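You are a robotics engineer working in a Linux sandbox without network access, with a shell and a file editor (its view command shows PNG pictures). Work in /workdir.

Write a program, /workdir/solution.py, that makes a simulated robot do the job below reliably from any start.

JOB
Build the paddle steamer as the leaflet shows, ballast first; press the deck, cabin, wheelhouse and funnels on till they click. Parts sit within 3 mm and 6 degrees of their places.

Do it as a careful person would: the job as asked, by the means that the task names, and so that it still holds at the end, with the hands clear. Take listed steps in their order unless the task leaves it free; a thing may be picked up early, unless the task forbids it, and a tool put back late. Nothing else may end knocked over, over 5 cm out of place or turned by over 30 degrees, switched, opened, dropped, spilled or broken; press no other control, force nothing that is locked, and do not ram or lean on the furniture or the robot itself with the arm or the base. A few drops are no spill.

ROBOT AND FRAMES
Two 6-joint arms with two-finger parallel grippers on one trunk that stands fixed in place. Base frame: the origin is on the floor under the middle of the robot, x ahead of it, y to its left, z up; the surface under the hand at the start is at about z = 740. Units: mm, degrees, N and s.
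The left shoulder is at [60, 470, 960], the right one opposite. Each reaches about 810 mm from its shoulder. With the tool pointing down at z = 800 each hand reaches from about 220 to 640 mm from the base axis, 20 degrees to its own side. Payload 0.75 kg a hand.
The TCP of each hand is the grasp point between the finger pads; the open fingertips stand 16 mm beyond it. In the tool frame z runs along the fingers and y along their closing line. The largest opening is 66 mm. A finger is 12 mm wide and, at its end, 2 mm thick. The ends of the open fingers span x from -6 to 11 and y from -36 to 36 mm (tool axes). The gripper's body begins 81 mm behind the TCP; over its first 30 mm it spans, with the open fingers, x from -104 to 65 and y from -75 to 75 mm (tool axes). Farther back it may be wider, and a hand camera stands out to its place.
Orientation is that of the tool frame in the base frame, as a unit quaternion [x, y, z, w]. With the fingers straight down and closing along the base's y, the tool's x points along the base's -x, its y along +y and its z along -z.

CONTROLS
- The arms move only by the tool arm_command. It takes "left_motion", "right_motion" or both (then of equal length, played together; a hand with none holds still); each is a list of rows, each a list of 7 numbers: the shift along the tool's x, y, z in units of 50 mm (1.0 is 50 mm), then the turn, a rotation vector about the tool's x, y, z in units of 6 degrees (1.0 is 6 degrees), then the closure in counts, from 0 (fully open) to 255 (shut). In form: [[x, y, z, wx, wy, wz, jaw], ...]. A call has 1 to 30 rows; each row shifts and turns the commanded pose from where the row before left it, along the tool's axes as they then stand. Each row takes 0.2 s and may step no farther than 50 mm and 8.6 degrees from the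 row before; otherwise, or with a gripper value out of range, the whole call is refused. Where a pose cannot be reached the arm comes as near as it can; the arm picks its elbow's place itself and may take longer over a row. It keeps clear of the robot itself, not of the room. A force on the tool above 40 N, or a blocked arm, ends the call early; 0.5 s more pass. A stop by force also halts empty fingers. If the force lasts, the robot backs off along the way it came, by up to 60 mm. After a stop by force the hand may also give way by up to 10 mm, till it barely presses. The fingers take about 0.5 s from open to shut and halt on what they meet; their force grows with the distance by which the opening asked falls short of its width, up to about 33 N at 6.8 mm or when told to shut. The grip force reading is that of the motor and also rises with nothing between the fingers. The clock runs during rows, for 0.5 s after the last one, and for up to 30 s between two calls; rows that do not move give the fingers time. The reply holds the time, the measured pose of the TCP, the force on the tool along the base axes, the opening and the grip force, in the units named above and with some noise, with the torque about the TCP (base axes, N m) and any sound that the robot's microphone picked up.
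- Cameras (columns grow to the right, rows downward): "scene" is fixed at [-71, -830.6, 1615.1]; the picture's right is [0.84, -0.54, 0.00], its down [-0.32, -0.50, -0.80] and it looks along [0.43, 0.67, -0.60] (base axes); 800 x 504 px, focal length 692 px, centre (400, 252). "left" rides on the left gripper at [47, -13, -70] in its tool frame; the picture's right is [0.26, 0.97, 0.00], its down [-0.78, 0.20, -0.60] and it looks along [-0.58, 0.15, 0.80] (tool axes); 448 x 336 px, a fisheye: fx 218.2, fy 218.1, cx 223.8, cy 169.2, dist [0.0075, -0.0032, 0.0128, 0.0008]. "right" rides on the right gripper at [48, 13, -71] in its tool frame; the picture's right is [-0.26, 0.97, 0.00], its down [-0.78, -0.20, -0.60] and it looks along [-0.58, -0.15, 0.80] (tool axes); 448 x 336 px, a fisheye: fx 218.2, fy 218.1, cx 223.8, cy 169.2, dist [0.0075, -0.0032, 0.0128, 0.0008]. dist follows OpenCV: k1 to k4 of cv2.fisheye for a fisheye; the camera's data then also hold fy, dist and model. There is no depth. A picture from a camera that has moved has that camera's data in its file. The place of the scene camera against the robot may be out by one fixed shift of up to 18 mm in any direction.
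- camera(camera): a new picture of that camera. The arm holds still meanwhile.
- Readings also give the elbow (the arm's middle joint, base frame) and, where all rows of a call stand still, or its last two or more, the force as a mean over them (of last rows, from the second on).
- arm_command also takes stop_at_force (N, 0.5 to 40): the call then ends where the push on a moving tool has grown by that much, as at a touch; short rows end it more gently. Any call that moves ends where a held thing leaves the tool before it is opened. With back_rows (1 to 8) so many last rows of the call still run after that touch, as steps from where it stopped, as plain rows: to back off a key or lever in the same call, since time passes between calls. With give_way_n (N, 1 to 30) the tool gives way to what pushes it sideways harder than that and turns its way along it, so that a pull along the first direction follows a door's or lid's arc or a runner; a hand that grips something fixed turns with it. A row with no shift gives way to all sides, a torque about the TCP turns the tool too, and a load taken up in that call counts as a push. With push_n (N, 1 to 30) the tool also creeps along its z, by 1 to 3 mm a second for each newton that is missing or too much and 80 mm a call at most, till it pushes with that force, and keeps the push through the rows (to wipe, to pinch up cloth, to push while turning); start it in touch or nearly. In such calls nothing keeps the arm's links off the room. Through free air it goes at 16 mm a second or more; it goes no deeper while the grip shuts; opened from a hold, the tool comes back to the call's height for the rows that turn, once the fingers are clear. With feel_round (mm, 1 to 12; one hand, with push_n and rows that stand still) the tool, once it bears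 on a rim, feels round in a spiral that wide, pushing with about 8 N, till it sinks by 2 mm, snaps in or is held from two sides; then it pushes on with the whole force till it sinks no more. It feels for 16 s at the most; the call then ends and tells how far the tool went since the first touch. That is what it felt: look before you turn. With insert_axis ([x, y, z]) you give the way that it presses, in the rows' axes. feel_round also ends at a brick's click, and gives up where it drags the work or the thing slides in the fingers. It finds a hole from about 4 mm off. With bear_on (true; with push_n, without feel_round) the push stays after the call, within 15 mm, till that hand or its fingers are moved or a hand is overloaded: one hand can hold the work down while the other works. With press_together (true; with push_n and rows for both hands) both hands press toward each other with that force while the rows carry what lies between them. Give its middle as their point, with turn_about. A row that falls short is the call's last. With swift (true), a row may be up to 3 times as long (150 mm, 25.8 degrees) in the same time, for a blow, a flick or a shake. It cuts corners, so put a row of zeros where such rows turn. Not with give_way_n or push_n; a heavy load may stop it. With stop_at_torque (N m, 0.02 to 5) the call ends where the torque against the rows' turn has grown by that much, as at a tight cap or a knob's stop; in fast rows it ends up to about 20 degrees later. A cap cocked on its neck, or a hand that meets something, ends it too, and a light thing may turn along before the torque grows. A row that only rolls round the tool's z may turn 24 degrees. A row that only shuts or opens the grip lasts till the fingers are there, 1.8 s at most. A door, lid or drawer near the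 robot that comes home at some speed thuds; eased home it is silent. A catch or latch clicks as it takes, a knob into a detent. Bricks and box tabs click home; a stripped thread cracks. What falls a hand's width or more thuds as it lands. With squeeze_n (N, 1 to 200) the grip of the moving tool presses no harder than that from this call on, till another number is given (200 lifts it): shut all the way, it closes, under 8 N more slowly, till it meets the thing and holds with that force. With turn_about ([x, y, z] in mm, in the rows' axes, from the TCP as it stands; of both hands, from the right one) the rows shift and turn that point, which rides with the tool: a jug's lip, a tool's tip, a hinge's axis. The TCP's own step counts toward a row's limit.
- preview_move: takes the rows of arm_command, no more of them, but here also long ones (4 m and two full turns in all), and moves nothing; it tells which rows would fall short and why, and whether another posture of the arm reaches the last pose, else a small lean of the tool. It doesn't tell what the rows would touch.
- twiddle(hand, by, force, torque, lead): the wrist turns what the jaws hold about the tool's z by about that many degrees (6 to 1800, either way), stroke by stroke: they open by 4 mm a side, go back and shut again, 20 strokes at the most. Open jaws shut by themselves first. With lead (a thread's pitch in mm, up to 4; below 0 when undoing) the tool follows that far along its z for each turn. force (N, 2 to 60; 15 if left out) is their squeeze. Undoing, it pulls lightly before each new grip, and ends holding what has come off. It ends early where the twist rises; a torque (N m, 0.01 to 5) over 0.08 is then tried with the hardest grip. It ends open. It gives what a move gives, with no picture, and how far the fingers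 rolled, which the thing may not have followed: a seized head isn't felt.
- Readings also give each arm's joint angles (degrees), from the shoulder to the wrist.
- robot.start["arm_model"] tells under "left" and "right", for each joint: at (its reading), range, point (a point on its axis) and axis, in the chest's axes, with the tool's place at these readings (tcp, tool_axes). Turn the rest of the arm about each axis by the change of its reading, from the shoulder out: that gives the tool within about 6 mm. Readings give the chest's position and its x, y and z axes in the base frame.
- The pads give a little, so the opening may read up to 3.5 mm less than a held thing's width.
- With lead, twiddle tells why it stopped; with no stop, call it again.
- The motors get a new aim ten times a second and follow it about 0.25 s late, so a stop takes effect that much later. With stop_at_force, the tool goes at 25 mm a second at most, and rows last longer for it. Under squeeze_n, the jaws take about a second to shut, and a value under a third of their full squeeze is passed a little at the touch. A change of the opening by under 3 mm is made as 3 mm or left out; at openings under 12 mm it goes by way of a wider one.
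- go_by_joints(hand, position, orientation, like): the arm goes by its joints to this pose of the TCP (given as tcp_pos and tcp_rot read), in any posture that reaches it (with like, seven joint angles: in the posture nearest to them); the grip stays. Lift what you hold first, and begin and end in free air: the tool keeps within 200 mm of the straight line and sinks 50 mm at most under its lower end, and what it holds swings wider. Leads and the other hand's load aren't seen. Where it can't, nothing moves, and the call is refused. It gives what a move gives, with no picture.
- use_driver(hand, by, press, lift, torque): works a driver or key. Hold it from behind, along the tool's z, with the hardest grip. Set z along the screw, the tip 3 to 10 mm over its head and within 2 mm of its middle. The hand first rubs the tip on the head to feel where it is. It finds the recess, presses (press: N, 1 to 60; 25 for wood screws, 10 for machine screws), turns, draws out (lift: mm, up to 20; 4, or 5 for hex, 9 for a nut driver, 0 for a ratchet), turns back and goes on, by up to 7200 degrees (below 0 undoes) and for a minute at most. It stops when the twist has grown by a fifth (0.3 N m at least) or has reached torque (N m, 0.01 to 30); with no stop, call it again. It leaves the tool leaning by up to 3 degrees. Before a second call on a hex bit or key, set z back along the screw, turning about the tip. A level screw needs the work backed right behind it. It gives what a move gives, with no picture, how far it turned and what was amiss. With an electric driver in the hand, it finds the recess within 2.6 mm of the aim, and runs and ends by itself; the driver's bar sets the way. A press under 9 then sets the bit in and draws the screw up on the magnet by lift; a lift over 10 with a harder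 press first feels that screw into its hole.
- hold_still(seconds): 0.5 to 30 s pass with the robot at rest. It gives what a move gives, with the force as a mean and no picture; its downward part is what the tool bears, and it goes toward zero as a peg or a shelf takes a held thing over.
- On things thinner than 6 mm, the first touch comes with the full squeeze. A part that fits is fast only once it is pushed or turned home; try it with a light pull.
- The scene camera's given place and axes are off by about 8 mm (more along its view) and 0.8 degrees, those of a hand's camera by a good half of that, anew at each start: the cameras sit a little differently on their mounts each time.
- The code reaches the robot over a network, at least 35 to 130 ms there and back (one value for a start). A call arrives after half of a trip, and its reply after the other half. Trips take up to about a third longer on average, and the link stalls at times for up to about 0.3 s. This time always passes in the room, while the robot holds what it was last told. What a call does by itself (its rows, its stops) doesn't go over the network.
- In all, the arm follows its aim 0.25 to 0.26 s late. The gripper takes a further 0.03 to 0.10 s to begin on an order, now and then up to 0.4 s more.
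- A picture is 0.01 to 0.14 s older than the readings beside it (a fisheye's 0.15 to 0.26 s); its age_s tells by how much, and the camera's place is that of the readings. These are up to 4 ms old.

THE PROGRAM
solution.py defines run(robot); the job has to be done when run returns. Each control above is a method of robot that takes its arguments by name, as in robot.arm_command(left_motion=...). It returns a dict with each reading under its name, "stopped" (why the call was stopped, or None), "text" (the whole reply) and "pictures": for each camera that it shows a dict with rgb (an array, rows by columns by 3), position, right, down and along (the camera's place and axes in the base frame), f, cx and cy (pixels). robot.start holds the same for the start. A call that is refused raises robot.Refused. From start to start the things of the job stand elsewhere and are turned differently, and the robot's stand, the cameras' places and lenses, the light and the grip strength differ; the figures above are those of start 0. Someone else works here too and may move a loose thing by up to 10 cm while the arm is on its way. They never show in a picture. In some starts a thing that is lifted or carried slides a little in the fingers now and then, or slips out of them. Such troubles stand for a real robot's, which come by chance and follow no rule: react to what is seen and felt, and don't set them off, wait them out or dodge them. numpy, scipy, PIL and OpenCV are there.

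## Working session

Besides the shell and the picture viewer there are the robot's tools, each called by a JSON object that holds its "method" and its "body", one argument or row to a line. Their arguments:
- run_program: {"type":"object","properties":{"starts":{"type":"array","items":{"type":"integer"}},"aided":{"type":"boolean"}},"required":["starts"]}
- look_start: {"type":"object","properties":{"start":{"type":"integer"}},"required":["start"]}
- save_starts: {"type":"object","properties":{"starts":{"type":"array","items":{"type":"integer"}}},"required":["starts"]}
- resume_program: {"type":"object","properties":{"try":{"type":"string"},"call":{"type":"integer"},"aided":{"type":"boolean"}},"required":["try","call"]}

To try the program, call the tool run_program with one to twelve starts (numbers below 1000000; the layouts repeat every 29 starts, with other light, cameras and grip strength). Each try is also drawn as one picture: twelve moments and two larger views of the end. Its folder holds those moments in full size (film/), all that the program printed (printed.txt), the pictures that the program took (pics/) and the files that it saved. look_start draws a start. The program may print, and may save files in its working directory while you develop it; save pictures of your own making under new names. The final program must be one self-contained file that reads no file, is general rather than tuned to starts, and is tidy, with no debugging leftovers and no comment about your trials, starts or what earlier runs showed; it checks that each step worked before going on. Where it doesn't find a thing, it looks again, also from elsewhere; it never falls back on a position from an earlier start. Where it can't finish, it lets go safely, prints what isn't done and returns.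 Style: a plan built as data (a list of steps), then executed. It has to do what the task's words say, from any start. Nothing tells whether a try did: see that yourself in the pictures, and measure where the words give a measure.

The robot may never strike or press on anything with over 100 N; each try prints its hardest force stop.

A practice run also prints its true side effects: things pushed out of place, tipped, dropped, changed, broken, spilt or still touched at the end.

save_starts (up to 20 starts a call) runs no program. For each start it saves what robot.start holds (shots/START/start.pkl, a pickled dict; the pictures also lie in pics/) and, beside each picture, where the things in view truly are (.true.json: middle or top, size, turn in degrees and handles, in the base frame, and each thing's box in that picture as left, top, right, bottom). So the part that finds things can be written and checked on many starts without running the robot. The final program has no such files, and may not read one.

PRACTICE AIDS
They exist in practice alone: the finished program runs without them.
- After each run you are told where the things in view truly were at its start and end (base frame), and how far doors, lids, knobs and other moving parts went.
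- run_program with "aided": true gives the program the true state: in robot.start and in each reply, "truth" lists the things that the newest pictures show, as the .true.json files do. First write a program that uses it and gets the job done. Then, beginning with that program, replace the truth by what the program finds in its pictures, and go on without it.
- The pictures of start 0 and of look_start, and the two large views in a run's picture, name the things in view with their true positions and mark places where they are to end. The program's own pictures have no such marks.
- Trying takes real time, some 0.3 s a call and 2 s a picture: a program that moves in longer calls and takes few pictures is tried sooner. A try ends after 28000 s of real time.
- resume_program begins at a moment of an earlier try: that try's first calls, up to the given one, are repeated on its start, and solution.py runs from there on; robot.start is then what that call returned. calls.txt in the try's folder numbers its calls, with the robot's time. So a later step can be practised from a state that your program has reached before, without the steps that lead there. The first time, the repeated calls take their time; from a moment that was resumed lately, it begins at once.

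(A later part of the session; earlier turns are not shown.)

```bash
cd /workdir; sed -n 1,330p src/o_build.py
```

```text
# ---------------------------------------------------------------- handling the parts

FIRM = doubt([0.6, 0.3, 0.6], [0.7, 1.2, 0.7])      # of a part's pose in the fingers
SLID = doubt([1, 0.4, 1], [2.5, 4, 2])
SWUNG = doubt([5, 0.5, 5], [3, 15, 3])
FIRST = 3                                           # a score that makes a part the first of its kind to be taken
STRUCTURE = ("hull", "wheel", "deck", "cabin")      # the parts that show best where the boat is
WIDE_SIDE = 19.65                                   # a wider opening than this holds a ballast block by its height


def apart(thing, points):
    return all(np.linalg.norm(thing.middle - point) > 18 for point in points)


def way_out(thing, tool):
    """How far the tool has to draw back for its fingertips to be clear of a part between them."""
    points = apply(inverse(tool), thing.skin)
    return max(25, PAD[2] + 12 - points[np.linalg.norm(points[:, :2], axis=1) < 25, 2].min(initial=0))


def back_off(arm, thing, opening):
    arm.set_opening(opening)
    arm.slide(arm.tool @ pose(-Z * way_out(thing, arm.tool)))


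def grip_on(arm, thing, pinch):
    """A part's pose in the fingers that have just shut on it, and so have squared and centred it."""
    held = inverse(arm.tool) @ thing.frame
    centre, axis = pose(apply(held, pinch.centre)), held[:3, :3] @ pinch.axis
    held = shifted(centre @ pose(rotation=swing(axis, Y * np.sign(axis[1]))) @ inverse(centre) @ held, -Y * centre[1, 3])
    if thing.kind.name == "ballast" and not pinch.axis[0] and (arm.gap > WIDE_SIDE) != bool(pinch.axis[2]):
        return held @ QUARTER_ROLL, replace(pinch, rough=not pinch.rough)
    return held, pinch


def regard(room, arm, view):
    """How the part sits in the fingers now; takes note if it has slid or swung."""
    thing, tool = arm.load, arm.tool
    if arm.gap < 0.4 * arm.pinch.width:
        raise Mishap(f"the {thing.kind.name} has left the fingers")
    guess, others = tool @ arm.grip, [other.solid for other in room.things if other is not thing]
    change = lever(guess[:3, 3] - apply(tool, PAD)) @ np.kron(np.eye(2), tool[:3, :3])

    def judge(prior, schedule, start, handicap):
        found = fit([view], [(thing.kind.shape, pose())], guess, change @ prior @ change.T, schedule, others, start=start)
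        return found.quality + cover(view, thing.kind, found.frame, others)[0] - handicap, found.frame

    downs = np.c_[[arm.plumb, -tool[2, :3]] * (X + Z), np.zeros((2, 3))]
    down = tool[:3, :3] @ unit(downs.sum(0)[:3])
    found = [judge(FIRM, NEAR, guess, 0)]
    found += [judge(SLID + 12 * downs.T @ downs, MEDIUM, shifted(guess, down * depth), 0.08) for depth in (-2, 4, 10)]
    found += [judge(SWUNG, FAR[1:], shifted(guess, down * depth), 0.3) for depth in (0, 15)]
    best = int(np.argmax([score for score, _ in found]))
    trace("held", thing.kind.name, best=best, q=np.array([s for s, _ in found]), change=np.linalg.solve(change, difference(found[best][1], guess)), grip=arm.grip, plumb=arm.plumb)  # DEV
    thing.frame = found[best][1]
    if best:
        arm.grip = inverse(tool) @ thing.frame
        if np.linalg.norm(difference(thing.frame, guess)[3:]) > 8:
            raise Mishap(f"the {thing.kind.name} has swung in the fingers")
    return inverse(tool) @ thing.frame


def sight_boat(room, views):
    """Brings the boat's place up to date. False if the pictures show something else where it should be."""
    hull, main = room.boat[0], [thing for thing in room.boat if thing.kind.name in STRUCTURE]
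    guess = pose([*hull.frame[:2, 3], TABLE], turn(Z * heading(hull.frame[:3, 0])))
    found = fit(views, [(thing.kind.shape, inverse(hull.frame) @ thing.frame) for thing in main], guess,
                doubt([4, 4, 1.5], [0.7, 0.7, 2]), FAR[2:], [thing.solid for thing in room.things if thing not in main],
                WOBBLE if len(views) > 1 else None)
    trace("boat", "", q=found.quality, length=found.length, moved=difference(found.frame, hull.frame), z=found.frame[2, 3] - TABLE)  # DEV
    if found.quality < (0.2 if any(thing.kind.name == "deck" for thing in main) else 0.45):
        return found.length < 250
    room.move_boat(found.frame)
    return True


def boat_by_colour(room, views):
    """The place round its last one at which the pictures show most of the boat's colours."""
    old = best = room.boat[0].frame
    points, steps = np.vstack([thing.skin for thing in room.boat]), np.mgrid[-10:11, -10:11, -5:6].reshape(3, -1).T
    for shift, yaw in ((12, 6), (3, 2)):
        frames = pose(best[:3, 3] + steps * [shift, shift, 0], turns(Z, steps[:, 2] * yaw) @ best[:3, :3])
        total = -1e-4 * abs(steps).sum(1)
        for view in views:
            eye = apply(old @ inverse(best), view.eye)
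            rays = unit(points[::len(points) // 600] - eye)
            distance, paints, _ = cast(eye, rays, [thing.solid for thing in room.boat])
            telling = (paints != "") & (paints != "tan")
            probes = apply(inverse(old), eye + rays[telling] * distance[telling, None])
            pixels = view.project(apply(frames, probes)).swapaxes(0, 1)
            total += ((view.likeness(pixels, paints[telling]) - 0.3) * view.shows(pixels) * sample(view.open, pixels)).mean(0)
        best = frames[total.argmax()]
    return best


def carrier_pose(room, views, parent):
    """The pose of a part of the boat; the small ones sit with some play, and are looked at by themselves."""
    if parent.kind.name in STRUCTURE:
        return parent.frame
    own = fit(views[-1:], [(parent.kind.shape, pose())], parent.frame, doubt([0.6, 0.6, 0.2], [1.5, 1.5, 0.1]), MEDIUM,
              [thing.solid for thing in room.things if thing is not parent])
    trace("parent", parent.kind.name, q=own.quality, moved=difference(own.frame, parent.frame))  # DEV
    return own.frame


class Builder:
    def __init__(self, robot):
        self.room, self.arms = Room(), [Arm(robot, name) for name in ("left", "right")]
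        self.fitted = {}        # the part of each step that is done
        self.boat_lost = False
        self.troubles = []      # where parts lay that could not be taken

    # Looking

    def only(self, arm):
        """Gets the other arm out of the way."""
        park(self.room, self.arms[arm is self.arms[0]])
        return arm

    def watch(self, point, distance, count, earlier=()):
        """Pictures of a point from new sides, by the nearest empty hand that can look there."""
        views = []
        for arm in sorted(self.arms, key=lambda arm: np.linalg.norm(point - arm.shoulder) + 60 * arm.parked):
            if not (views or arm.load) and viewpoint(self.room, arm, point, distance) is not None:
                for _ in range(count):
                    views.append(look(self.room, self.only(arm), point, distance, [*earlier, *views]))
        return views

    def find(self, kind, besides=()):
        """A loose part of that kind, just seen from close by. Each round of the table asks less of its looks."""
        room, earlier = self.room, []
        for least in kind.least - np.array([0, 0.12, 0.24]):
            spots, doubted = [spot for arm in self.arms for spot in table_spots(arm)], []
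            while spots:
                options = [thing for thing in room.lying(kind) if len(doubted) < 6 and apart(thing, [*besides, *doubted])]
                thing = min(options, default=None, key=lambda thing: sum(not apart(thing, [at]) for at in self.troubles))
                if thing:
                    point = thing.middle
                    views = self.watch(point, 120 + 0.5 * kind.shape.radius, 2, earlier)
                    review(room, views, thing)
                    trace("find", kind.name, views, [(t.kind.name, t.frame, t.score) for t in room.loose], score=[round(t.score, 2) for t in room.lying(kind)])  # DEV
                    for thing in sorted(room.lying(kind), key=lambda thing: not apart(thing, self.troubles)):
                        if np.linalg.norm(thing.middle - point) < 45 and thing.score > least and apart(thing, besides):
                            return thing
                    doubted.append(point)
                    spots = [point, *sorted(spots, key=lambda spot: np.linalg.norm(spot - point))]
                else:
                    views = self.watch(spots.pop(0), 235, 1, earlier)
                    review(room, views)
                    trace("seek", kind.name, views, [(t.kind.name, t.frame, t.score) for t in room.loose])  # DEV
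                earlier = (earlier + views)[-6:]
        raise Impasse(f"no {kind.name} was found")

    def count_parts(self):
        """Looks closer till every part is accounted for, so that none stands unseen in the arms' way."""
        for kind in (KINDS[name] for name in SEARCH_ORDER):
            sure = [thing.middle for thing in self.room.lying(kind) if thing.score > kind.least + 0.25]
            with suppress(Impasse, Mishap):
                while len(sure) < kind.count:
                    sure.append(self.find(kind, sure).middle)
        trace("counted", "", [], [(t.kind.name, t.frame, t.score) for t in self.room.loose])  # DEV

    def find_boat(self):
        """Looks for the boat round where it last stood."""
        room, views = self.room, []
        for distance in (260, 200):
            views += self.watch(room.boat[0].middle, distance, 2, views)
            trace("reboat", "", views[-2:], [(t.kind.name, t.frame, 0) for t in room.boat], moved=difference(boat_by_colour(room, views[-2:]), room.boat[0].frame))  # DEV
            room.move_boat(boat_by_colour(room, views[-2:]))
            self.boat_lost = not sight_boat(room, views[-2:])
            if not self.boat_lost:
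                return
        raise Mishap("the boat was not found")

    def confirm(self, step, views):
        """Makes sure that a step's part sits in its place, with a closer look if need be; else it counts as loose."""
        room, thing = self.room, self.fitted[step.name]
        for again in (False, True):
            views = self.watch(thing.middle, 120, 2) if again else views
            if not views:
                continue
            sight_boat(room, views)
            place = carrier_pose(room, views, self.fitted[step.on]) @ step.place
            seen = weigh(room, views, thing.kind, place, doubt([2, 2, 1.5], 4), but=thing)
            off = difference(seen.frame, place)
            trace("check", step.name, views, [(thing.kind.name, seen.frame, 0)], score=seen.score, off=off)  # DEV
            if seen.score > 0.45 and np.linalg.norm(off[:3]) < 2.7 and np.linalg.norm(off[3:]) < 5:
                return
        del self.fitted[step.name]
        room.boat.remove(thing)
        room.loose.append(thing)
        thing.score = FIRST
        raise Mishap(f"the {step.name} is not in its place")

    # Handling

    def pick(self, route):
        room, thing = self.room, route.thing
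        self.troubles.append(thing.middle)
        arm, thing.frame, grip, pinch = route.best_grip()
        kind, tool = thing.kind, thing.frame @ grip
        openings = np.minimum(pinch.width + np.array([22, 16, 10]), WIDEST)
        tools = np.array([tool] * len(openings))
        spare = np.minimum(clearance(tools, openings, room.obstacles(thing), 4), 2 * room.headroom(gripper_corners(tools, openings)))
        opening = openings[spare.argmax()]
        room.failed.append(tool)
        self.only(arm).set_opening(opening, at_once=False)
        travel(room, arm, tool @ pose(-Z * way_out(thing, tool)))

        view = arm.snap()
        seen = weigh(room, [view], kind, thing.frame, thing.covariance + doubt([2, 2, 0.6], 0.7), but=thing)
        trace("last", kind.name, [view], [(kind.name, seen.frame, seen.score)], score=seen.score, moved=difference(seen.frame, thing.frame), cost=route.cost, tilt=angle_between(tool[:3, 2], -Z))  # DEV
        if seen.score < 0.66 * thing.score:
            raise Mishap(f"the {kind.name} is not where it was")
        thing.frame, tool = seen.frame, seen.frame @ grip
        spare = room.headroom(gripper_corners(tool[None], opening))[0]
        if spare < 2.5:     # so low a grip needs the table's true height: the fingertips feel for it
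            arm.slide(shifted(tool, 2 * Z))
            arm.slide(shifted(tool, -(spare + 2.5) * Z), 3)
            rise, sight = room.headroom(gripper_corners(arm.tool[None], opening))[0], view.eye - thing.middle
            thing.frame = shifted(thing.frame, sight / sight[2] * np.clip(rise, -2, 7))
            tool = thing.frame @ grip
            trace("touch", kind.name, spare=spare, rise=rise, F=np.array(_R.last[arm.name + "_force"]))  # DEV
        arm.slide(tool)
        arm.settle(tool, PAD, 0.8, 1)
        arrived = np.linalg.norm(apply(arm.tool, PAD) - apply(tool, PAD)) < 4
        before = arm.tool  # DEV
        if arrived:
            arm.set_opening(0)
        trace("grip", kind.name, gap=arm.gap, width=pinch.width, miss=difference(inverse(tool) @ before, pose()), shut=difference(inverse(before) @ arm.tool, pose()))  # DEV
        if not max(-5, -0.6 * pinch.width) < arm.gap - pinch.width < 3:
            back_off(arm, thing, opening)
            raise Mishap(f"the fingers missed the {kind.name}")

        room.failed.pop()
        self.troubles.pop()
        if kind.name == "lifebuoy" and kind.lowest(thing.frame) > room.ground(thing.middle) + STAND / 2:
            room.stands.append(Thing(KINDS["stand"], pose(np.r_[thing.middle[:2], kind.lowest(thing.frame)])))
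        arm.grip, arm.pinch = grip_on(arm, thing, pinch)
        arm.load, arm.plumb, arm.tries, arm.clicked = thing, -tool[2, :3], 0, False
        room.loose.remove(thing)
        room.held.append(thing)
        arm.slide(raised(arm, arm.tool, arm.tool[2, 3] + 30))
        return arm

    def release(self, arm, among):
        thing, arm.load = arm.load, None
        self.room.held.remove(thing)
        among.append(thing)
        back_off(arm, thing, arm.pinch.width + 8)

    def put_down(self, arm, frame):
        room, thing = self.room, arm.load
        room.failed.append(frame @ inverse(arm.grip))
        travel(room, self.only(arm), shifted(frame, 25 * Z) @ inverse(arm.grip))
        view = arm.snap()
        tool = frame @ inverse(regard(room, arm, view))
        trace("put", arm.load.kind.name, [view], [(arm.load.kind.name, arm.load.frame, 0)], tilt=angle_between(tool[:3, 2], -Z), at=frame[:3, 3])  # DEV
        arm.slide(shifted(tool, 5 * Z))
        arm.slide(shifted(tool, -1.5 * Z), 3)
        trace("down", "", miss=difference(arm.tool, tool))  # DEV
        arm.follow([arm.joints])
        room.failed.pop()
        thing.score = FIRST
        self.release(arm, room.loose)

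    def aim(self, arm, step, twin):
        """The tool's pose at which the part is seated, by a new picture; and that picture."""
        room, view = self.room, arm.snap()
        held = regard(room, arm, view)
        self.boat_lost = not sight_boat(room, [view])
        if self.boat_lost:
            trace("lost", step.name, [view], [(t.kind.name, t.frame, 0) for t in room.held + room.boat])  # DEV
            raise Mishap("the boat is not where it was")
        seat = carrier_pose(room, [view], self.fitted[step.on]) @ step.place @ twin @ inverse(held)
        trace("aim", step.name, [view], [(t.kind.name, t.frame, 0) for t in room.held + room.boat], off=difference(arm.tool @ held, seat @ held))  # DEV
        return seat, view

    def sidestep(self, arm, view):
        """The pose near by from which the camera sees most of the hull past the part in the fingers."""
        hull, tool = self.room.boat[0], arm.tool
        points = np.vstack([gripper_corners(tool[None], arm.gap)[0], arm.load.skin])
        shifts = [shift for shift in turns(Z, np.arange(0, 360, 30)) @ (65 * X)
                  if arm.strain(shifted(tool, shift)) < 1 and self.room.headroom(points + shift) > 15]
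        return shifted(tool, max(shifts, default=0, key=lambda shift: Edges(
            view, hull.kind.shape, shifted(hull.frame, -shift), [arm.load.solid]).lengths.sum()))

    def insert(self, arm, step, twin):
        """Lowers the part on to its seat, watching as it goes, and presses it home if it has to click."""
        room = self.room
        seat = self.fitted[step.on].frame @ step.place @ twin @ inverse(arm.grip)
        foot = apply(arm.grip @ inverse(twin), (0, 0, 0))

        def off():
            return apply(arm.tool, foot) - apply(seat, foot)

        arm.tries += 1
        travel(room, self.only(arm), shifted(seat, Z * (step.entry + 22)))
        seat, view = self.aim(arm, step, twin)
        if step.hides:
            travel(room, arm, self.sidestep(arm, view))
            seat, _ = self.aim(arm, step, twin)
            travel(room, arm, shifted(seat, Z * (step.entry + 22)))
        arm.slide(shifted(seat, Z * (step.entry + 4)), 8)
        arm.settle(shifted(seat, Z * (step.entry + 4)), foot)
        seat, _ = self.aim(arm, step, twin)
        if np.linalg.norm(off()[:2]) > 0.5:
            arm.settle(shifted(seat, Z * (step.entry + 4)), foot)
        trace("over", "", off=off())  # DEV
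        arm.slide(shifted(seat, Z * (step.entry - 5)), 3)
        trace("in", "", off=off(), want=step.entry - 5)  # DEV
        if off()[2] > step.entry - 2.5:
            arm.feel_in()
            trace("felt", "", off=off())  # DEV
        if off()[2] < step.entry - 2.5:
            arm.slide(shifted(seat, -2 * Z), 4)
            trace("seat", "", off=off())  # DEV
            if step.click:
                arm.press()
        if not (arm.clicked if step.click else off()[2] < 3.5):
            self.boat_lost = arm.tries == 2
            raise Mishap(f"the {step.name} does not go home")

    # The steps

    def attempt(self, step):
        """Brings the step's part to its place, or to where it can be gripped better."""
        room, kind = self.room, KINDS[step.kind]
        arm = next((arm for arm in self.arms if arm.load), None)
        if not (arm and arm.clicked and step.click):
```

```bash
cd /workdir; sed -n 330,420p src/o_build.py; cat src/g_arm.py
```

```text
        if not (arm and arm.clicked and step.click):
            if self.boat_lost:
                self.find_boat()
            thing = arm.load if arm else self.find(kind)
            goal = self.fitted[step.on].frame @ step.place if step.on else berth(room, thing)
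            if not (step.on or arm) and (abs(difference(thing.frame, goal)) < [25, 20, 5, 5, 5, 10]).all():
                room.loose.remove(thing)
                room.boat.append(thing)
                self.fitted[step.name] = thing
                return
            route = Route(room, self.arms, thing, goal, bool(step.on))
            arm = arm or self.pick(route)
            frame, final = route.best_destination(arm)
            if not (final and step.on):
                return self.put_down(arm, frame)
            self.insert(arm, step, inverse(goal) @ frame)
        thing = self.fitted[step.name] = arm.load
        thing.frame = self.fitted[step.on].frame @ step.place
        self.release(arm, room.boat)
        views = [arm.snap()]
        if step.click:
            self.boat_lost = not sight_boat(room, views)
        else:
            self.confirm(step, views)

    def take_stock(self):
        """A part that has left the fingers is taken to lie below them."""
        for arm in self.arms:
            if arm.load and arm.gap < 0.4 * arm.pinch.width:
                thing, arm.load = arm.load, None
                spot = np.r_[thing.middle[:2], self.room.ground(thing.middle)]
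                thing.frame, thing.score = thing.kind.resting(thing.frame[:3, :3], spot), FIRST
                self.room.held.remove(thing)
                self.room.loose.append(thing)

    def carry_out(self, step):
        for _ in range(25):
            if step.name in self.fitted:
                return
            checkpoint(self, step)  # DEV
            try:
                self.take_stock()
                self.attempt(step)
            except Mishap as mishap:
                trace("MISHAP", str(mishap))  # DEV
                print(f"{step.name}: {str(mishap)[:90]}")
        if step.name not in self.fitted:
            raise Impasse(f"the {step.name} could not be fitted")

    def inspect(self, steps):
        """Looks the finished boat over; a part that has been knocked out of its place is undone again."""
        views = self.watch(self.room.boat[0].middle + 30 * Z, 190, 3)
        for step in steps:
            if step.shows and not step.click and step.on in self.fitted:
                try:
                    thing = self.fitted[step.name]
                    self.confirm(step, best_views(views, thing.middle, thing.kind.shape.radius))
                except Mishap as mishap:
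                    trace("MISHAP", str(mishap))  # DEV
                    print(mishap)

    def withdraw(self):
        """Puts down what a hand still holds, and gets both arms out of the way."""
        for arm in self.arms * 3:
            with suppress(Mishap):
                self.take_stock()
                if arm.load:
                    self.put_down(arm, resting_place(self.room, arm))
                park(self.room, arm)


def run(robot):
    builder = Builder(robot)
    try:
        survey(builder.room, builder.arms)
        builder.count_parts()
        for _ in range(3):
            for step in PLAN:
                builder.carry_out(step)
            builder.inspect(PLAN)
            if len(builder.fitted) == len(PLAN):
                break
    except (Impasse, Mishap) as reason:
        print(f"Stopping: {reason}.")
    builder.withdraw()
    undone = [step.name for step in PLAN if step.name not in builder.fitted]
    print("Not done: " + ", ".join(undone) if undone else "The paddle steamer is built.")
# ---------------------------------------------------------------- the arms

SHOULDER = np.array([60.0, 470, 960])
UPPER_ARM, FOREARM, HAND = np.array([60.0, 0, 300]), 299.7, 199.6
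JOINT_AXES = (Z, Y, Y, X, Y, X)
JOINT_RANGES = np.array([[-168, 168], [-95, 68], [27, 168], [-120, 120], [13, 119], [-169, 169]])
LINK_WEIGHTS = np.array([0, 7.75, 3.14, 4.02, 1.13, 5.4])      # N
SAG = np.array([0, 0.175, 0.16, 0.55, 0.25, 0])                # degrees that each joint gives per N m
FRICTION = np.array([0.28, 0.69, 0.43, 0.11, 0.07, 0.27])      # degrees by which each joint trails its command
WIDEST = 66.0
DOWN = np.diag([-1.0, 1, -1])


class Mishap(Exception):
    """Something did not go as planned; the step is tried afresh."""


class Impasse(Exception):
    """Trying again will not help."""


class Arm:
    """One arm with its gripper and camera. Its poses and joint angles are the true ones, as far as they are known."""

    def __init__(self, robot, name):
        self.robot, self.name = robot, name
        self.side = 1 if name == "left" else -1
        self.shoulder = SHOULDER * [1, self.side, 1]
        self.offsets = np.zeros(6)          # true joint angles less the ones read
        self.jaw, self.parked = 0, False
        self.load = self.grip = self.pinch = None   # the thing in the fingers, its pose in the tool's axes, and how it is held
        self.plumb = Z                      # which way was down, in the tool's axes, when it was taken
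        self.tries, self.clicked = 0, False         # how often it was offered up since, and whether it was heard to click
        self.note(robot.start)
        self.mount = inverse(self.tool) @ camera_pose(robot.start["pictures"][name])
        self.gains = np.ones(3)             # the camera's white balance
        self.command = None                 # unknown until the arm is given an absolute pose

    # Kinematics; these take one posture or a stack of them.

    def chain(self, joints):
        """The tool's pose, and the axis and place of each joint."""
        angles = np.asarray(joints, float) - [0, 0, 90, 0, 0, 0]
        rotation, place, axes, places = np.eye(3), self.shoulder, [], []
        for number, (axis, link) in enumerate(zip(JOINT_AXES, (0 * X, UPPER_ARM, FOREARM * X, 0 * X, 0 * X, HAND * X))):
            rotation = rotation @ turns(axis, angles[..., number])
            axes.append(rotation @ axis)
            places.append(place + 0 * axes[-1])
            place = place + rotation @ link
        return pose(place, rotation @ turn(Y * 90)), np.stack(axes, -2), np.stack(places, -2)

    def pose_at(self, joints):
        return self.chain(joints)[0]

    def slopes(self, joints, point):
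        """How a point of the tool shifts and the tool turns for a degree of each joint."""
        tool, axes, places = self.chain(joints)
        return np.c_[np.radians(np.cross(axes, apply(tool, point) - places)), axes].T

    def joints_for(self, tool):
        """The joint angles for a tool pose; NaN where it is too far."""
        wrist = tool[..., :3, 3] - HAND * tool[..., :3, 2] - self.shoulder
        span, upper = np.linalg.norm(wrist, axis=-1), np.linalg.norm(UPPER_ARM)
        with np.errstate(invalid="ignore"):
            rise = np.arccos((upper ** 2 + span ** 2 - FOREARM ** 2) / (2 * upper * span))
            bend = np.arccos((span ** 2 - upper ** 2 - FOREARM ** 2) / (2 * upper * FOREARM))
        crank = np.arctan2(UPPER_ARM[0], UPPER_ARM[2])
        waist = np.degrees(np.arctan2(wrist[..., 1], wrist[..., 0]))
        shoulder, elbow = np.degrees(np.arccos(wrist[..., 2] / span) - rise - crank), np.degrees(bend + crank)
        rest = (turns(Z, waist) @ turns(Y, shoulder + elbow - 90)).swapaxes(-1, -2) @ tool[..., :3, :3] @ turn(Y * -90)
        hand = np.degrees([np.arctan2(rest[..., 1, 0], -rest[..., 2, 0]), np.arccos(rest[..., 0, 0].clip(-1, 1)),
                           np.arctan2(rest[..., 0, 1], rest[..., 0, 2])])
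        return np.stack([waist, shoulder, elbow, *hand], -1)

    def strain(self, tool):
        """How awkward a pose is: 0 for an easy one, infinite for one out of reach."""
        joints = self.joints_for(tool)
        room = np.minimum(joints - JOINT_RANGES[:, 0], JOINT_RANGES[:, 1] - joints)
        return np.where((room > 0).all(-1), (np.clip(1 - room / [10, 14, 31, 50, 20, 10], 0, 1) ** 2).sum(-1), np.inf)

    def command_for(self, joints, direction=0, push=0):
        """The pose to command for these angles, allowing for gravity, friction and a downward push."""
        tool, axes, places = self.chain(joints)
        centres = np.array([places[0], places[1] + 0.7 * (places[2] - places[1]), places[2] + 0.35 * (places[3] - places[2]),
                            places[2] + 0.85 * (places[3] - places[2]), apply(tool, [0, 0, -155]), apply(tool, [15, 0, -95])])
        levers = np.einsum("ja,jla->jl", axes, np.cross(np.vstack([centres, tool[:3, 3]]) - places[:, None], -Z)) / 1000
        load = np.triu(levers[:, :6]) @ LINK_WEIGHTS - 1.55 * push * levers[:, 6]
        friction = FRICTION * [1, abs(load[1]) / 7, 1, 1, 1, 1]
        return self.pose_at(joints - self.offsets + direction * friction - SAG * load)

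    # Readings

    def note(self, reply):
        """Takes in a reply. The angles are read coarsely, so the tool's read pose refines them."""
        self.angles, self.gap = list(reply[self.name + "_joint angles"]), reply[self.name + "_finger_gap"]
        self.clicked |= "snap" in reply["text"]
        coarse = np.delete(self.angles, 2) * [-self.side, 1, 1, -self.side, 1, -self.side]
        read = pose(reply[self.name + "_tcp_pos"], Rotation.from_quat(reply[self.name + "_tcp_rot"]).as_matrix())
        slopes, error = self.slopes(coarse, (0, 0, 0)), difference(read, self.pose_at(coarse))
        self.read = coarse + slopes.T @ np.linalg.solve(slopes @ slopes.T + 3 * np.eye(6), error)
        if self.load:
            self.load.frame = self.tool @ self.grip

    @property
    def joints(self):
        return self.read + self.offsets

    @property
    def tool(self):
        return self.pose_at(self.joints)

    def snap(self):
        view = View(self.robot.camera(camera=self.name)["pictures"][self.name], self.gains)
        view.arm, view.read, view.gap = self, self.read, self.gap
        return self.placed(view)

    def placed(self, view):
        """Gives one of this arm's pictures the camera pose that the present calibration implies."""
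        tool = self.pose_at(view.read + self.offsets)
        view.place(tool @ self.mount, fingers(view.gap, 0.4), tool)
        return view

    # Motion

    def send(self, rows, **options):
        for first in range(0, len(rows), 30):
            motion = [[float(value) for value in row] for row in rows[first:first + 30]]
            reply = self.robot.arm_command(**{self.name + "_motion": motion}, **options)
            self.note(reply)
            if reply["stopped"] or "out of reach" in reply["text"]:
                self.command = None
                raise Mishap(f"the {self.name} arm fell short: {reply['stopped'] or 'out of reach'}")

    def anchor(self):
        """Rows are steps from the last command, of which long ways lose track: sets it to where the arm is."""
        self.command = self.command_for(self.joints)
        with suppress(self.robot.Refused):
            self.note(self.robot.go_by_joints(hand=self.name, position=self.command[:3, 3].tolist(), like=self.angles,
                                              orientation=Rotation.from_matrix(self.command[:3, :3]).as_quat().tolist()))

    def rows_to(self, command):
        step, self.command = inverse(self.command) @ command, command
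        rotation = turn_vector(step)
        count = int(max(np.linalg.norm(step[:3, 3]) / 49, np.linalg.norm(rotation) / 8.5)) + 1
        return [[*step[:3, 3] @ turn(rotation * k / count) / (50 * count), *rotation / (6 * count), self.jaw]
                for k in range(count)]

    def follow(self, path):
        """Goes through a list of postures, and then eases off so that the joints do not creep on."""
        if self.command is None:
            self.anchor()
        rows, turning, direction, self.parked = [], self.joints, np.zeros(6), False
        for joints in [*path, path[-1]]:
            moved = abs(joints - turning) > 0.025
            direction, turning = np.where(moved, np.sign(joints - turning), direction), np.where(moved, joints, turning)
            rows += self.rows_to(self.command_for(joints, direction))
        self.send(rows + self.rows_to(self.command_for(path[-1])))

    def line(self, start, end, pace):
        """The postures along a straight way between two poses, slowing down at its end."""
        change = difference(end, start)
        count = int(max(np.linalg.norm(change[:3]) / pace, np.linalg.norm(change[3:]) / 6)) + 1
        shares = [*np.arange(1, count) / count, 1 - 0.3 / count, 1]
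        path = self.joints_for(np.array([nudged(start, change * share) for share in shares]))
        if np.isnan(path).any() or abs(np.diff(path, axis=0)).max() > 90:
            raise Mishap(f"the {self.name} arm cannot go straight there")
        return list(path)

    def slide(self, tool, pace=12):
        self.follow(self.line(self.tool, tool, pace))

    def feel_in(self):
        """Bearing lightly on a rim, feels round till what it holds sinks in."""
        with suppress(Mishap):      # the robot ends the call when it has sunk
            self.send([[0] * 6 + [self.jaw]] * 2, push_n=8, feel_round=3, insert_axis=(-self.tool[2, :3]).tolist())
        self.command = None

    def press(self):
        """Pushes straight down, ever harder, till something is heard to snap home."""
        joints = self.joints
        with suppress(Mishap):      # the robot's own force limit may end the push
            for push in range(10, 46, 5):
                if not self.clicked:
                    self.send(self.rows_to(self.command_for(joints, 0, push)) + [[0] * 6 + [self.jaw]])
                    trace("press", "", push=push, F=np.array(_R.last[self.name + "_force"]), went=difference(self.tool, self.pose_at(joints)))  # DEV
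        self.follow([self.joints])

    def settle(self, tool, point=(0, 0, 0), tolerance=0.45, tries=3):
        """Takes out what is left of the error at a point of the tool, above all sideways.

        Small steps are left to the wrist, whose joints stick least.
        """
        slack, missed = np.array([tolerance, tolerance, 2, 1, 1, 1]), np.zeros(6)
        for _ in range(tries):
            joints, now = self.joints, self.tool
            error = np.r_[apply(tool, point) - apply(now, point), difference(tool, now)[3:]] / slack
            if abs(error).max() < 1:
                break
            slopes, reluctance = self.slopes(joints, point) / slack[:, None], np.array([30, 15, 15, 0.1, 0.1, 0.1])
            for _ in range(2):
                step = np.linalg.solve(slopes.T @ slopes + np.diag(reluctance), slopes.T @ error)
                reluctance = np.where(abs(step) < FRICTION * [0.3, 0.2, 0.3, 0, 0, 0.5], 1e9, 0.1)
            extra = np.where(missed * step > 0, 0.6 * missed, 0)
            self.follow([joints + (step + extra) / 2, joints + step + extra])
            missed = np.clip(joints + step + extra - self.joints, -0.3, 0.3)

    def set_opening(self, opening, at_once=True):
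        self.jaw = int(round(255 * np.clip(1 - opening / WIDEST, 0, 1)))
        if at_once:
            self.send([[0] * 6 + [self.jaw]] * 2)
```

```bash
cd /workdir; cat src/j_scan.py src/k_ways.py src/h_room.py
```

```text
# ---------------------------------------------------------------- keeping track of the loose parts

SEARCH_ORDER = ("hull", "deck", "cabin", "wheelhouse", "wheel", "lifebuoy", "funnel", "barrel", "mast", "pennant",
                "funnel top", "ballast")
GOOD = 1.2          # a score that leaves no doubt


def cover(view, kind, frame, others):
    """How well the colours bear out a part at a pose (-1 to 1), and the share of it that the picture can show."""
    corners = view.project(apply(frame, kind.shape.corners))
    step = max(0.8, np.ptp(corners, axis=0).max() / 45)
    grid = np.stack(np.meshgrid(*(np.arange(a - 4 * step, b + 5 * step, step) for a, b in zip(corners.min(0), corners.max(0)))), -1)
    pixels = grid.reshape(-1, 2)
    rays = view.rays(pixels)
    depth, paints, _ = cast(view.eye, rays, [(kind.shape, frame)])
    other_depth, other_paints, _ = cast(view.eye, rays, others)
    clear, inside = view.shows(pixels) & (sample(view.open, pixels) > 0.5), np.isfinite(depth)
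    shown = inside & clear & (depth < other_depth)
    filled = binary_fill_holes(inside.reshape(grid.shape[:2])).astype(np.uint8)
    ring = (cv2.dilate(filled, np.ones((9, 9))) > filled).ravel() & clear & (other_paints != kind.paint)
    telling = shown & (paints != "mirror")
    own = view.likeness(pixels[telling], paints[telling]) @ (other_paints[telling] != kind.paint) / (telling.sum() + 1)
    spill = 0.25 if kind.paint == "tan" else sample(view.like(kind.paint), pixels[ring]).sum() / (ring.sum() + 1)
    return own - spill, shown.sum() / (inside.sum() + 1)


def about_middle(kind, frame, covariance):
    """The covariance of a part's pose, from that of a frame at its middle."""
    arm = lever(frame[:3, 3] - kind.middle(frame))
    return arm @ covariance @ arm.T


def weigh(room, views, kind, guess, covariance, schedule=MEDIUM, but=None):
    """Fits a part to the pictures, and scores it by its edges and its colours."""
    others = [thing.solid for thing in room.things if thing is not but and thing.score > thing.kind.least]
    found = fit(views, [(kind.shape, pose())], guess, about_middle(kind, guess, covariance), schedule, others,
                WOBBLE if len(views) > 1 else None, 160 * max(1, kind.shape.radius / 30))
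    covers, shares = np.array([cover(view, kind, found.frame, others) for view in views]).T
    score = found.quality + covers @ shares / (shares.sum() + 1e-6) - 0.3 * max(0, 1.3 - shares.sum())
    return Thing(kind, found.frame, found.covariance, score)


def best_views(views, point, radius):
    """The pictures, three at the most, that show the surroundings of a point best."""
    around = point + 0.6 * radius * np.array([X, Y, -X, -Y, 0 * X])
    worth = [(view.shows(view.project(around)) * sample(view.open, view.project(around))).mean()
             / np.linalg.norm(point - view.eye) for view in views]
    return [views[number] for number in np.argsort(worth)[::-1][:3] if worth[number] > 1 / 650]


def patches(room, view, kind):
    """The patches of a kind's paint, of about its size, that nothing known explains: promise, middle pixel and radius."""
    mask, gap, speck = (view.like(kind.paint) * view.open > 0.5).astype(np.uint8), 5, 2
    if kind.paint == "tan":         # the table has the same colour, but lacks the sharp shading
        mask, gap, speck = cv2.erode(mask, np.ones((5, 5))) * (view.crispness() > 0.4), 25, 11
    for thing in room.things:
        if thing.score > thing.kind.least and (thing.kind.paint != "tan" or kind.paint in ("tan", "brown")):
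            drawn = silhouette(thing.kind, thing.frame, lambda points: view.project(points).clip(-999, 999), mask.shape)
            mask *= cv2.dilate(drawn, np.ones((7, 7))) == 0
    mask = cv2.morphologyEx(cv2.morphologyEx(mask, cv2.MORPH_CLOSE, np.ones((gap, gap))), cv2.MORPH_OPEN, np.ones((speck, speck)))
    found = []
    for outline in cv2.findContours(mask, cv2.RETR_EXTERNAL, cv2.CHAIN_APPROX_NONE)[0]:
        middle, radius = cv2.minEnclosingCircle(outline)
        spot = view.on_level(middle, TABLE + 20)
        scale = np.linalg.norm(spot - view.eye) / view.focal[0]
        share = cv2.contourArea(cv2.convexHull(outline)) * scale ** 2 / kind.bulk
        if (0.2 < share < 4 and scale < 1.6 and angle_between(view.eye - spot, Z) < 55
                and (spot[:2] > TABLE_FROM).all() and (spot[:2] < TABLE_TO).all()):
            crisp = np.percentile(sample(view.crispness(), outline[:, 0]), 30)
            found.append((crisp * min(share, 0.8, 1.2 / share) / scale, np.array(middle), radius * scale))
    return found


def footings(room, view, kind, pixel, rest):
    """The heights, and leans over a board's edge, at which a part seen at that pixel may lie."""
    height = kind.middle(kind.resting(turn(rest), 0 * Z))[2]
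    found = [(TABLE, None)] * bool(room.ground(view.on_level(pixel, TABLE + height), -15) == TABLE)
    for thing in room.platforms:
        spot = view.on_level(pixel, thing.level + height)
        beyond = thing.beyond(spot)
        if beyond.max() < 10 and room.ground(spot, -8) < thing.level + 3:
            found.append((thing.level, None))
        if thing in room.boards and -10 < beyond.max() < kind.shape.radius + 8:
            found.append((TABLE, turn(np.cross(Z, thing.outward[beyond.argmax()]) * np.degrees(BOARD / 1.3 / kind.shape.radius))))
        if thing in room.boards and beyond.max() < 0 and kind.name == "lifebuoy":
            found.append((thing.level + STAND, None))
    return found


def explain(room, views, view, kind, pixel, span):
    """The likeliest way for a part of that kind to lie where one of the pictures has that pixel."""
    views = list({view: 0, **dict.fromkeys(best_views(views, view.on_level(pixel, TABLE + 20), kind.shape.radius))})[:3]
    found = []
    for rest in kind.rests:
        for ground, lean in footings(room, view, kind, pixel, rest):
            covariance = doubt([5, 5, 0.8], [0.7, 0.7, 15]) if lean is None else doubt([5, 5, 3], [8, 8, 15])
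            for guess in guesses(view, kind, pixel, span, ground, rest, np.eye(3) if lean is None else lean):
                found.append(weigh(room, views, kind, guess, covariance))
                found[-1].score -= kind.odd * (rest != kind.rests[0]) + 0.07 * (rest == INVERTED) + 0.04 * (lean is not None)
    return sorted(found, key=lambda thing: -thing.score)[:1]


def scan(room, views):
    """Looks through the pictures for the parts that are still to be fitted and not well known yet."""
    for kind in (KINDS[name] for name in SEARCH_ORDER):
        tried = []
        while sum(thing.score > GOOD for thing in room.lying(kind)) < room.wanted(kind) and len(tried) < 8:
            options = [(promise, view, pixel, radius) for view in views for promise, pixel, radius in patches(room, view, kind)
                       if not any(view is other and np.linalg.norm(pixel - place) < 6 for other, place in tried)]
            if not options:
                break
            _, view, pixel, radius = max(options, key=lambda option: option[0])
            tried.append((view, pixel))
            for thing in explain(room, views, view, kind, pixel, max(radius, kind.shape.radius) * 0.7):
                room.add(thing)


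def review(room, views, target=None):
    """Brings the loose parts up to date with new pictures; the target is worked out afresh."""
    if not views:
        room.loose = [thing for thing in room.loose if thing is not target]
    for thing in [thing for thing in room.loose if thing is not target] + [target] * (target in room.loose):
        kind, others = thing.kind, [other.solid for other in room.things if other is not thing]
        near = [view for view in views if np.linalg.norm(thing.middle - view.eye) < 200 + kind.shape.radius
                and cover(view, kind, thing.frame, others)[1] > 0.7]
        if thing is target or (near and thing in room.loose):
            room.loose.remove(thing)
            near = near or views
            found = [weigh(room, near, kind, thing.frame, doubt([4, 4, 1], [1.5, 1.5, 5]))]
            if thing is target or found[0].score < kind.least:
                found[0].score -= 0.05
                found += explain(room, near, near[-1], kind, near[-1].project(thing.middle), 0.5 * kind.shape.radius + 5)
            best = max(found, key=lambda thing: thing.score)
            if kind.name == "ballast":      # no picture tells on which side it lies, so what is known of that is kept
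                best.frame = min(best.frame, best.frame @ QUARTER_ROLL, key=lambda frame: -abs(frame[:3, 2] @ thing.frame[:3, 2]))
            room.add(best)
    scan(room, views)
# ---------------------------------------------------------------- ways through the room

SIGHT = unit([-0.26, 0.08, 0.96])      # from a camera, in its tool's axes, to where the fingers hide least
LOOKING = np.array([turn(Z * yaw) @ DOWN @ turn(Y * pitch) @ turn(X * roll)
                    for yaw in range(0, 360, 20) for pitch in (-20, 0, 18, 36) for roll in (-24, 0, 24)])


def raised(arm, tool, height):
    """The pose brought up to a height (along the fingers, if they are empty), and drawn in as far as the arm needs."""
    way = Z if arm.load or tool[2, 2] > -0.5 else tool[:3, 2] / tool[2, 2]
    tool = shifted(tool, way * max(0, height - tool[2, 3]))
    inward = unit((arm.shoulder - tool[:3, 3]) * [1, 1, 0])
    tools = shifted(tool, inward * np.array([0, *range(6, 200, 6), *range(-6, -100, -6)])[:, None])
    easy = np.isfinite(arm.strain(tools))
    return tools[easy.argmax()] if easy.any() else None


def travel(room, arm, goal, floor=TABLE + 70, margin=18):
    """Goes up, across and down to a pose, no higher than the things on the way ask for."""
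    start, points, best = arm.tool, room.obstacles(), (-np.inf, None)
    tree = cKDTree(points)
    opening = arm.gap if arm.load else max(arm.gap, WIDEST * (1 - arm.jaw / 255))
    for lift in (0, 15, 30, 45, 60, 80, 105, 135, 170):
        corners = [raised(arm, tool, min(start[2, 3], goal[2, 3]) + lift) for tool in (start, goal)]
        if any(corner is None for corner in corners):
            break
        first, last = (arm.joints_for(corner) for corner in corners)
        count = int((abs(last - first) / [3.5, 4, 6, 7, 7, 7]).max()) + 2
        across = np.linspace(first, last, count)
        tools = arm.pose_at(np.linspace(first, last, 2 * count))
        gripper = gripper_corners(tools, opening)
        spare = [clearance(tools, opening, points).min(), gripper[..., 2].min() - floor + margin, room.headroom(gripper).min() + 8]
        if arm.load:
            swept = apply(tools @ arm.grip, arm.load.kind.skin[::3])
            spare += [tree.query(swept, distance_upper_bound=30)[0].min(), room.headroom(swept).min()]
        best = max(best, (min(spare), (corners, across)), key=lambda entry: entry[0])
        if best[0] >= margin:
            break
    if best[0] < 5:
        raise Mishap(f"no free way for the {arm.name} arm")
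    (up, over), across = best[1]
    path = [*(arm.line(start, up, 25) if not np.allclose(start, up) else []), *across]
    path += arm.line(over, goal, 20) if not np.allclose(over, goal) else [across[-1]]
    arm.follow(path)
    arm.command = None


def viewpoint(room, arm, target, distance, earlier=(), floor=TABLE + 70):
    """The best pose from which the arm's camera sees a point, unlike the earlier ones; None if there is none."""
    reaches = distance * np.array([1, 1.2, 1.45, 1.75])
    sights = arm.mount[:3, 3] + SIGHT * [1, arm.side, 1] * reaches[:, None]
    tools = pose(target - np.einsum("rij,dj->dri", LOOKING, sights), LOOKING)
    costs = arm.strain(tools) + 3 * (reaches[:, None] / distance - 1)
    tools, costs = tools[np.isfinite(costs)], costs[np.isfinite(costs)]
    eyes, corners = apply(tools, arm.mount[None, :3, 3])[:, 0], gripper_corners(tools, WIDEST)
    slant = angle_between(eyes - target, Z)
    costs += (angle_between(tools[:, :3, 2], -Z) / 40) ** 2 + ((slant - 20) / 18) ** 2
    costs += abs(arm.joints_for(tools) - arm.joints).max(1) / 130
    for tool in earlier:
        unlike = np.linalg.norm(turn_vector(tools[:, :3, :3] @ tool[:3, :3].T), axis=1)
        costs += 4 * np.exp(-(unlike / 60) ** 2 - (np.linalg.norm(tools[:, :3, 3] - tool[:3, 3], axis=1) / 200) ** 2)
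    allowed = (corners[..., 2].min(1) > floor) & (room.headroom(corners) > 12)
    if not room.leaflet:
        allowed &= corners[..., 0].max(1) < TABLE_TO[0] - 190
    points = room.obstacles()
    for number in np.flatnonzero(allowed)[np.argsort(costs[allowed])]:
        if clearance(tools[number, None], WIDEST, points)[0] > 22:
            return tools[number]
    return None


def park(room, arm):
    if not arm.parked:
        travel(room, arm, pose([300, 450 * arm.side, TABLE + 210], turn(Z * 60 * -arm.side) @ DOWN))
        arm.parked = True
# ---------------------------------------------------------------- what is where

TABLE = 740.0
TABLE_FROM, TABLE_TO = np.array([170, -680]), np.array([870, 680])
PLINTH = (183, 850)             # how far forward and how high the robot's own body reaches
COLUMN = (120, 960)             # the radius and height of the column under each shoulder
WOBBLE = doubt(0.8, 0.25)       # of a calibrated camera's pose
BODY = np.array([[-104, 65], [-75, 75], [-230, -81]])
CAMERA_BOX = np.array([[20, 72], [-40, 40], [-81, -62]])


@dataclass(eq=False)
class Thing:
    kind: Kind
    frame: np.ndarray
    covariance: np.ndarray = field(default_factory=lambda: doubt(2, 2))
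    score: float = 2            # how well the pictures bear it out

    @property
    def solid(self):
        return self.kind.shape, self.frame

    @property
    def middle(self):
        return self.kind.middle(self.frame)

    @property
    def skin(self):
        return apply(self.frame, self.kind.skin)

    @property
    def level(self):
        return self.frame[2, 3] + self.kind.platform[1]

    @property
    def outward(self):
        """The level directions out over each side of its platform."""
        outline = self.kind.platform[0]
        return np.cross(unit(np.c_[np.roll(outline, -1, 0) - outline, np.zeros(len(outline))]), Z) @ self.frame[:3, :3].T

    def beyond(self, points):
        """How far the points lie beyond each side of its platform."""
        outline, outward = self.kind.platform[0], self.outward[:, :2]
        corners = apply(self.frame, np.c_[outline, np.zeros(len(outline))])[:, :2]
        return points[..., :2] @ outward.T - (corners * outward).sum(1)

    def overlaps(self, other):
        near = np.linalg.norm(self.middle - other.middle) < self.kind.shape.radius + other.kind.shape.radius
        return near and (cKDTree(self.skin).query(other.skin)[0] < 4).mean() > 0.35


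def gripper_corners(tools, openings):
    """For each tool pose, sixteen corners of the fingers and then those of the gripper's body."""
    boxes = [[(x0, x1), (-y, y), (z,)] for z, x0, x1, _, y in FINGER[[3, 5, 6, 7]]]
    boxes += [*BODY[:2], np.linspace(*BODY[2], 4)], CAMERA_BOX
    corners = np.array([corner for box in boxes for corner in itertools.product(*box)])
    spread = Y * np.sign(corners) * (np.arange(len(corners)) < 16)[:, None]
    return apply(tools, corners + spread * np.reshape(openings, (-1, 1, 1)) / 2)


def clearance(tools, openings, points, enough=30):
    """For each tool pose, how near the gripper comes to the points, on its way in along its fingers too."""
    result = np.full(len(tools), float(enough))
    for number, (tool, half) in enumerate(zip(tools, np.broadcast_to(openings, len(tools)) / 2)):
        x, y, z = tool[:3, :3].T @ (points - tool[:3, 3]).T
        near = (z < 16 + enough) & (abs(y) < 75 + enough) & (abs(x + 16) < 88 + enough) & (z > BODY[2, 0] - enough)
        if near.any():
            x, y, z = x[near], abs(y[near]), z[near]
            back, front, outer = (np.interp(z, FINGER[:, 0], FINGER[:, column]) for column in (1, 2, 4))
            gaps = [np.max([back - x, x - front, half - y, y - half - outer, z - 16], 0)]
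            gaps += [np.max([box[0, 0] - x, x - box[0, 1], y - box[1, 1], z - box[2, 1]], 0) for box in (BODY, CAMERA_BOX)]
            result[number] = min(enough, np.min(gaps))
    return result


class Room:
    def __init__(self):
        self.boards, self.leaflet = [], []
        self.stands = []        # that parts were taken from
        self.loose = []         # parts that lie about
        self.boat = []          # the hull, and the parts fitted so far
        self.held = []
        self.failed = []        # tool poses at which taking or leaving a part did not work

    @property
    def things(self):
        return [*self.leaflet, *self.loose, *self.boat, *self.held]

    def lying(self, kind):
        """The loose parts of a kind, the surest first."""
        return sorted((thing for thing in self.loose if thing.kind is kind), key=lambda thing: -thing.score)

    def wanted(self, kind):
        return kind.count - sum(thing.kind is kind for thing in self.boat + self.held)

    def add(self, thing):
        """Takes a new find in among the loose parts, unless surer ones rule it out."""
        rivals = [other for other in self.things if other.overlaps(thing)]
        if thing.score > thing.kind.least - 0.3 and all(other in self.loose and other.score < thing.score for other in rivals):
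            self.loose = [other for other in self.loose if other not in rivals] + [thing]
            extra = self.lying(thing.kind)[self.wanted(thing.kind):]
            self.loose = [other for other in self.loose if other not in extra]

    def obstacles(self, but=None):
        things = self.leaflet + self.stands + self.loose + self.boat
        return np.vstack([np.zeros((1, 3))] + [thing.skin for thing in things if thing is not but])

    @property
    def platforms(self):
        return [thing for thing in self.boards + self.boat if thing.kind.platform]

    def ground(self, points, margin=0):
        """The height of the table, or of a board or the boat, under the points."""
        height = np.full(np.shape(points)[:-1], TABLE)
        for thing in self.platforms:
            level = thing.level - (points[..., :2] - thing.frame[:2, 3]) @ thing.frame[:2, 2]
            height = np.where(thing.beyond(points).max(-1) < margin, np.maximum(height, level), height)
        return height

    def headroom(self, points):
        """How far the lowest of the points is above the ground, or above the robot's own body."""
        x, y, z = np.moveaxis(points, -1, 0)
        robot = np.maximum((x < PLINTH[0]) * PLINTH[1], (np.hypot(x - SHOULDER[0], abs(y) - SHOULDER[1]) < COLUMN[0]) * COLUMN[1])
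        return (z - np.maximum(robot, self.ground(points, 2))).min(-1)

    def move_boat(self, frame):
        change = frame @ inverse(self.boat[0].frame)
        for thing in self.boat:
            thing.frame = change @ thing.frame
```

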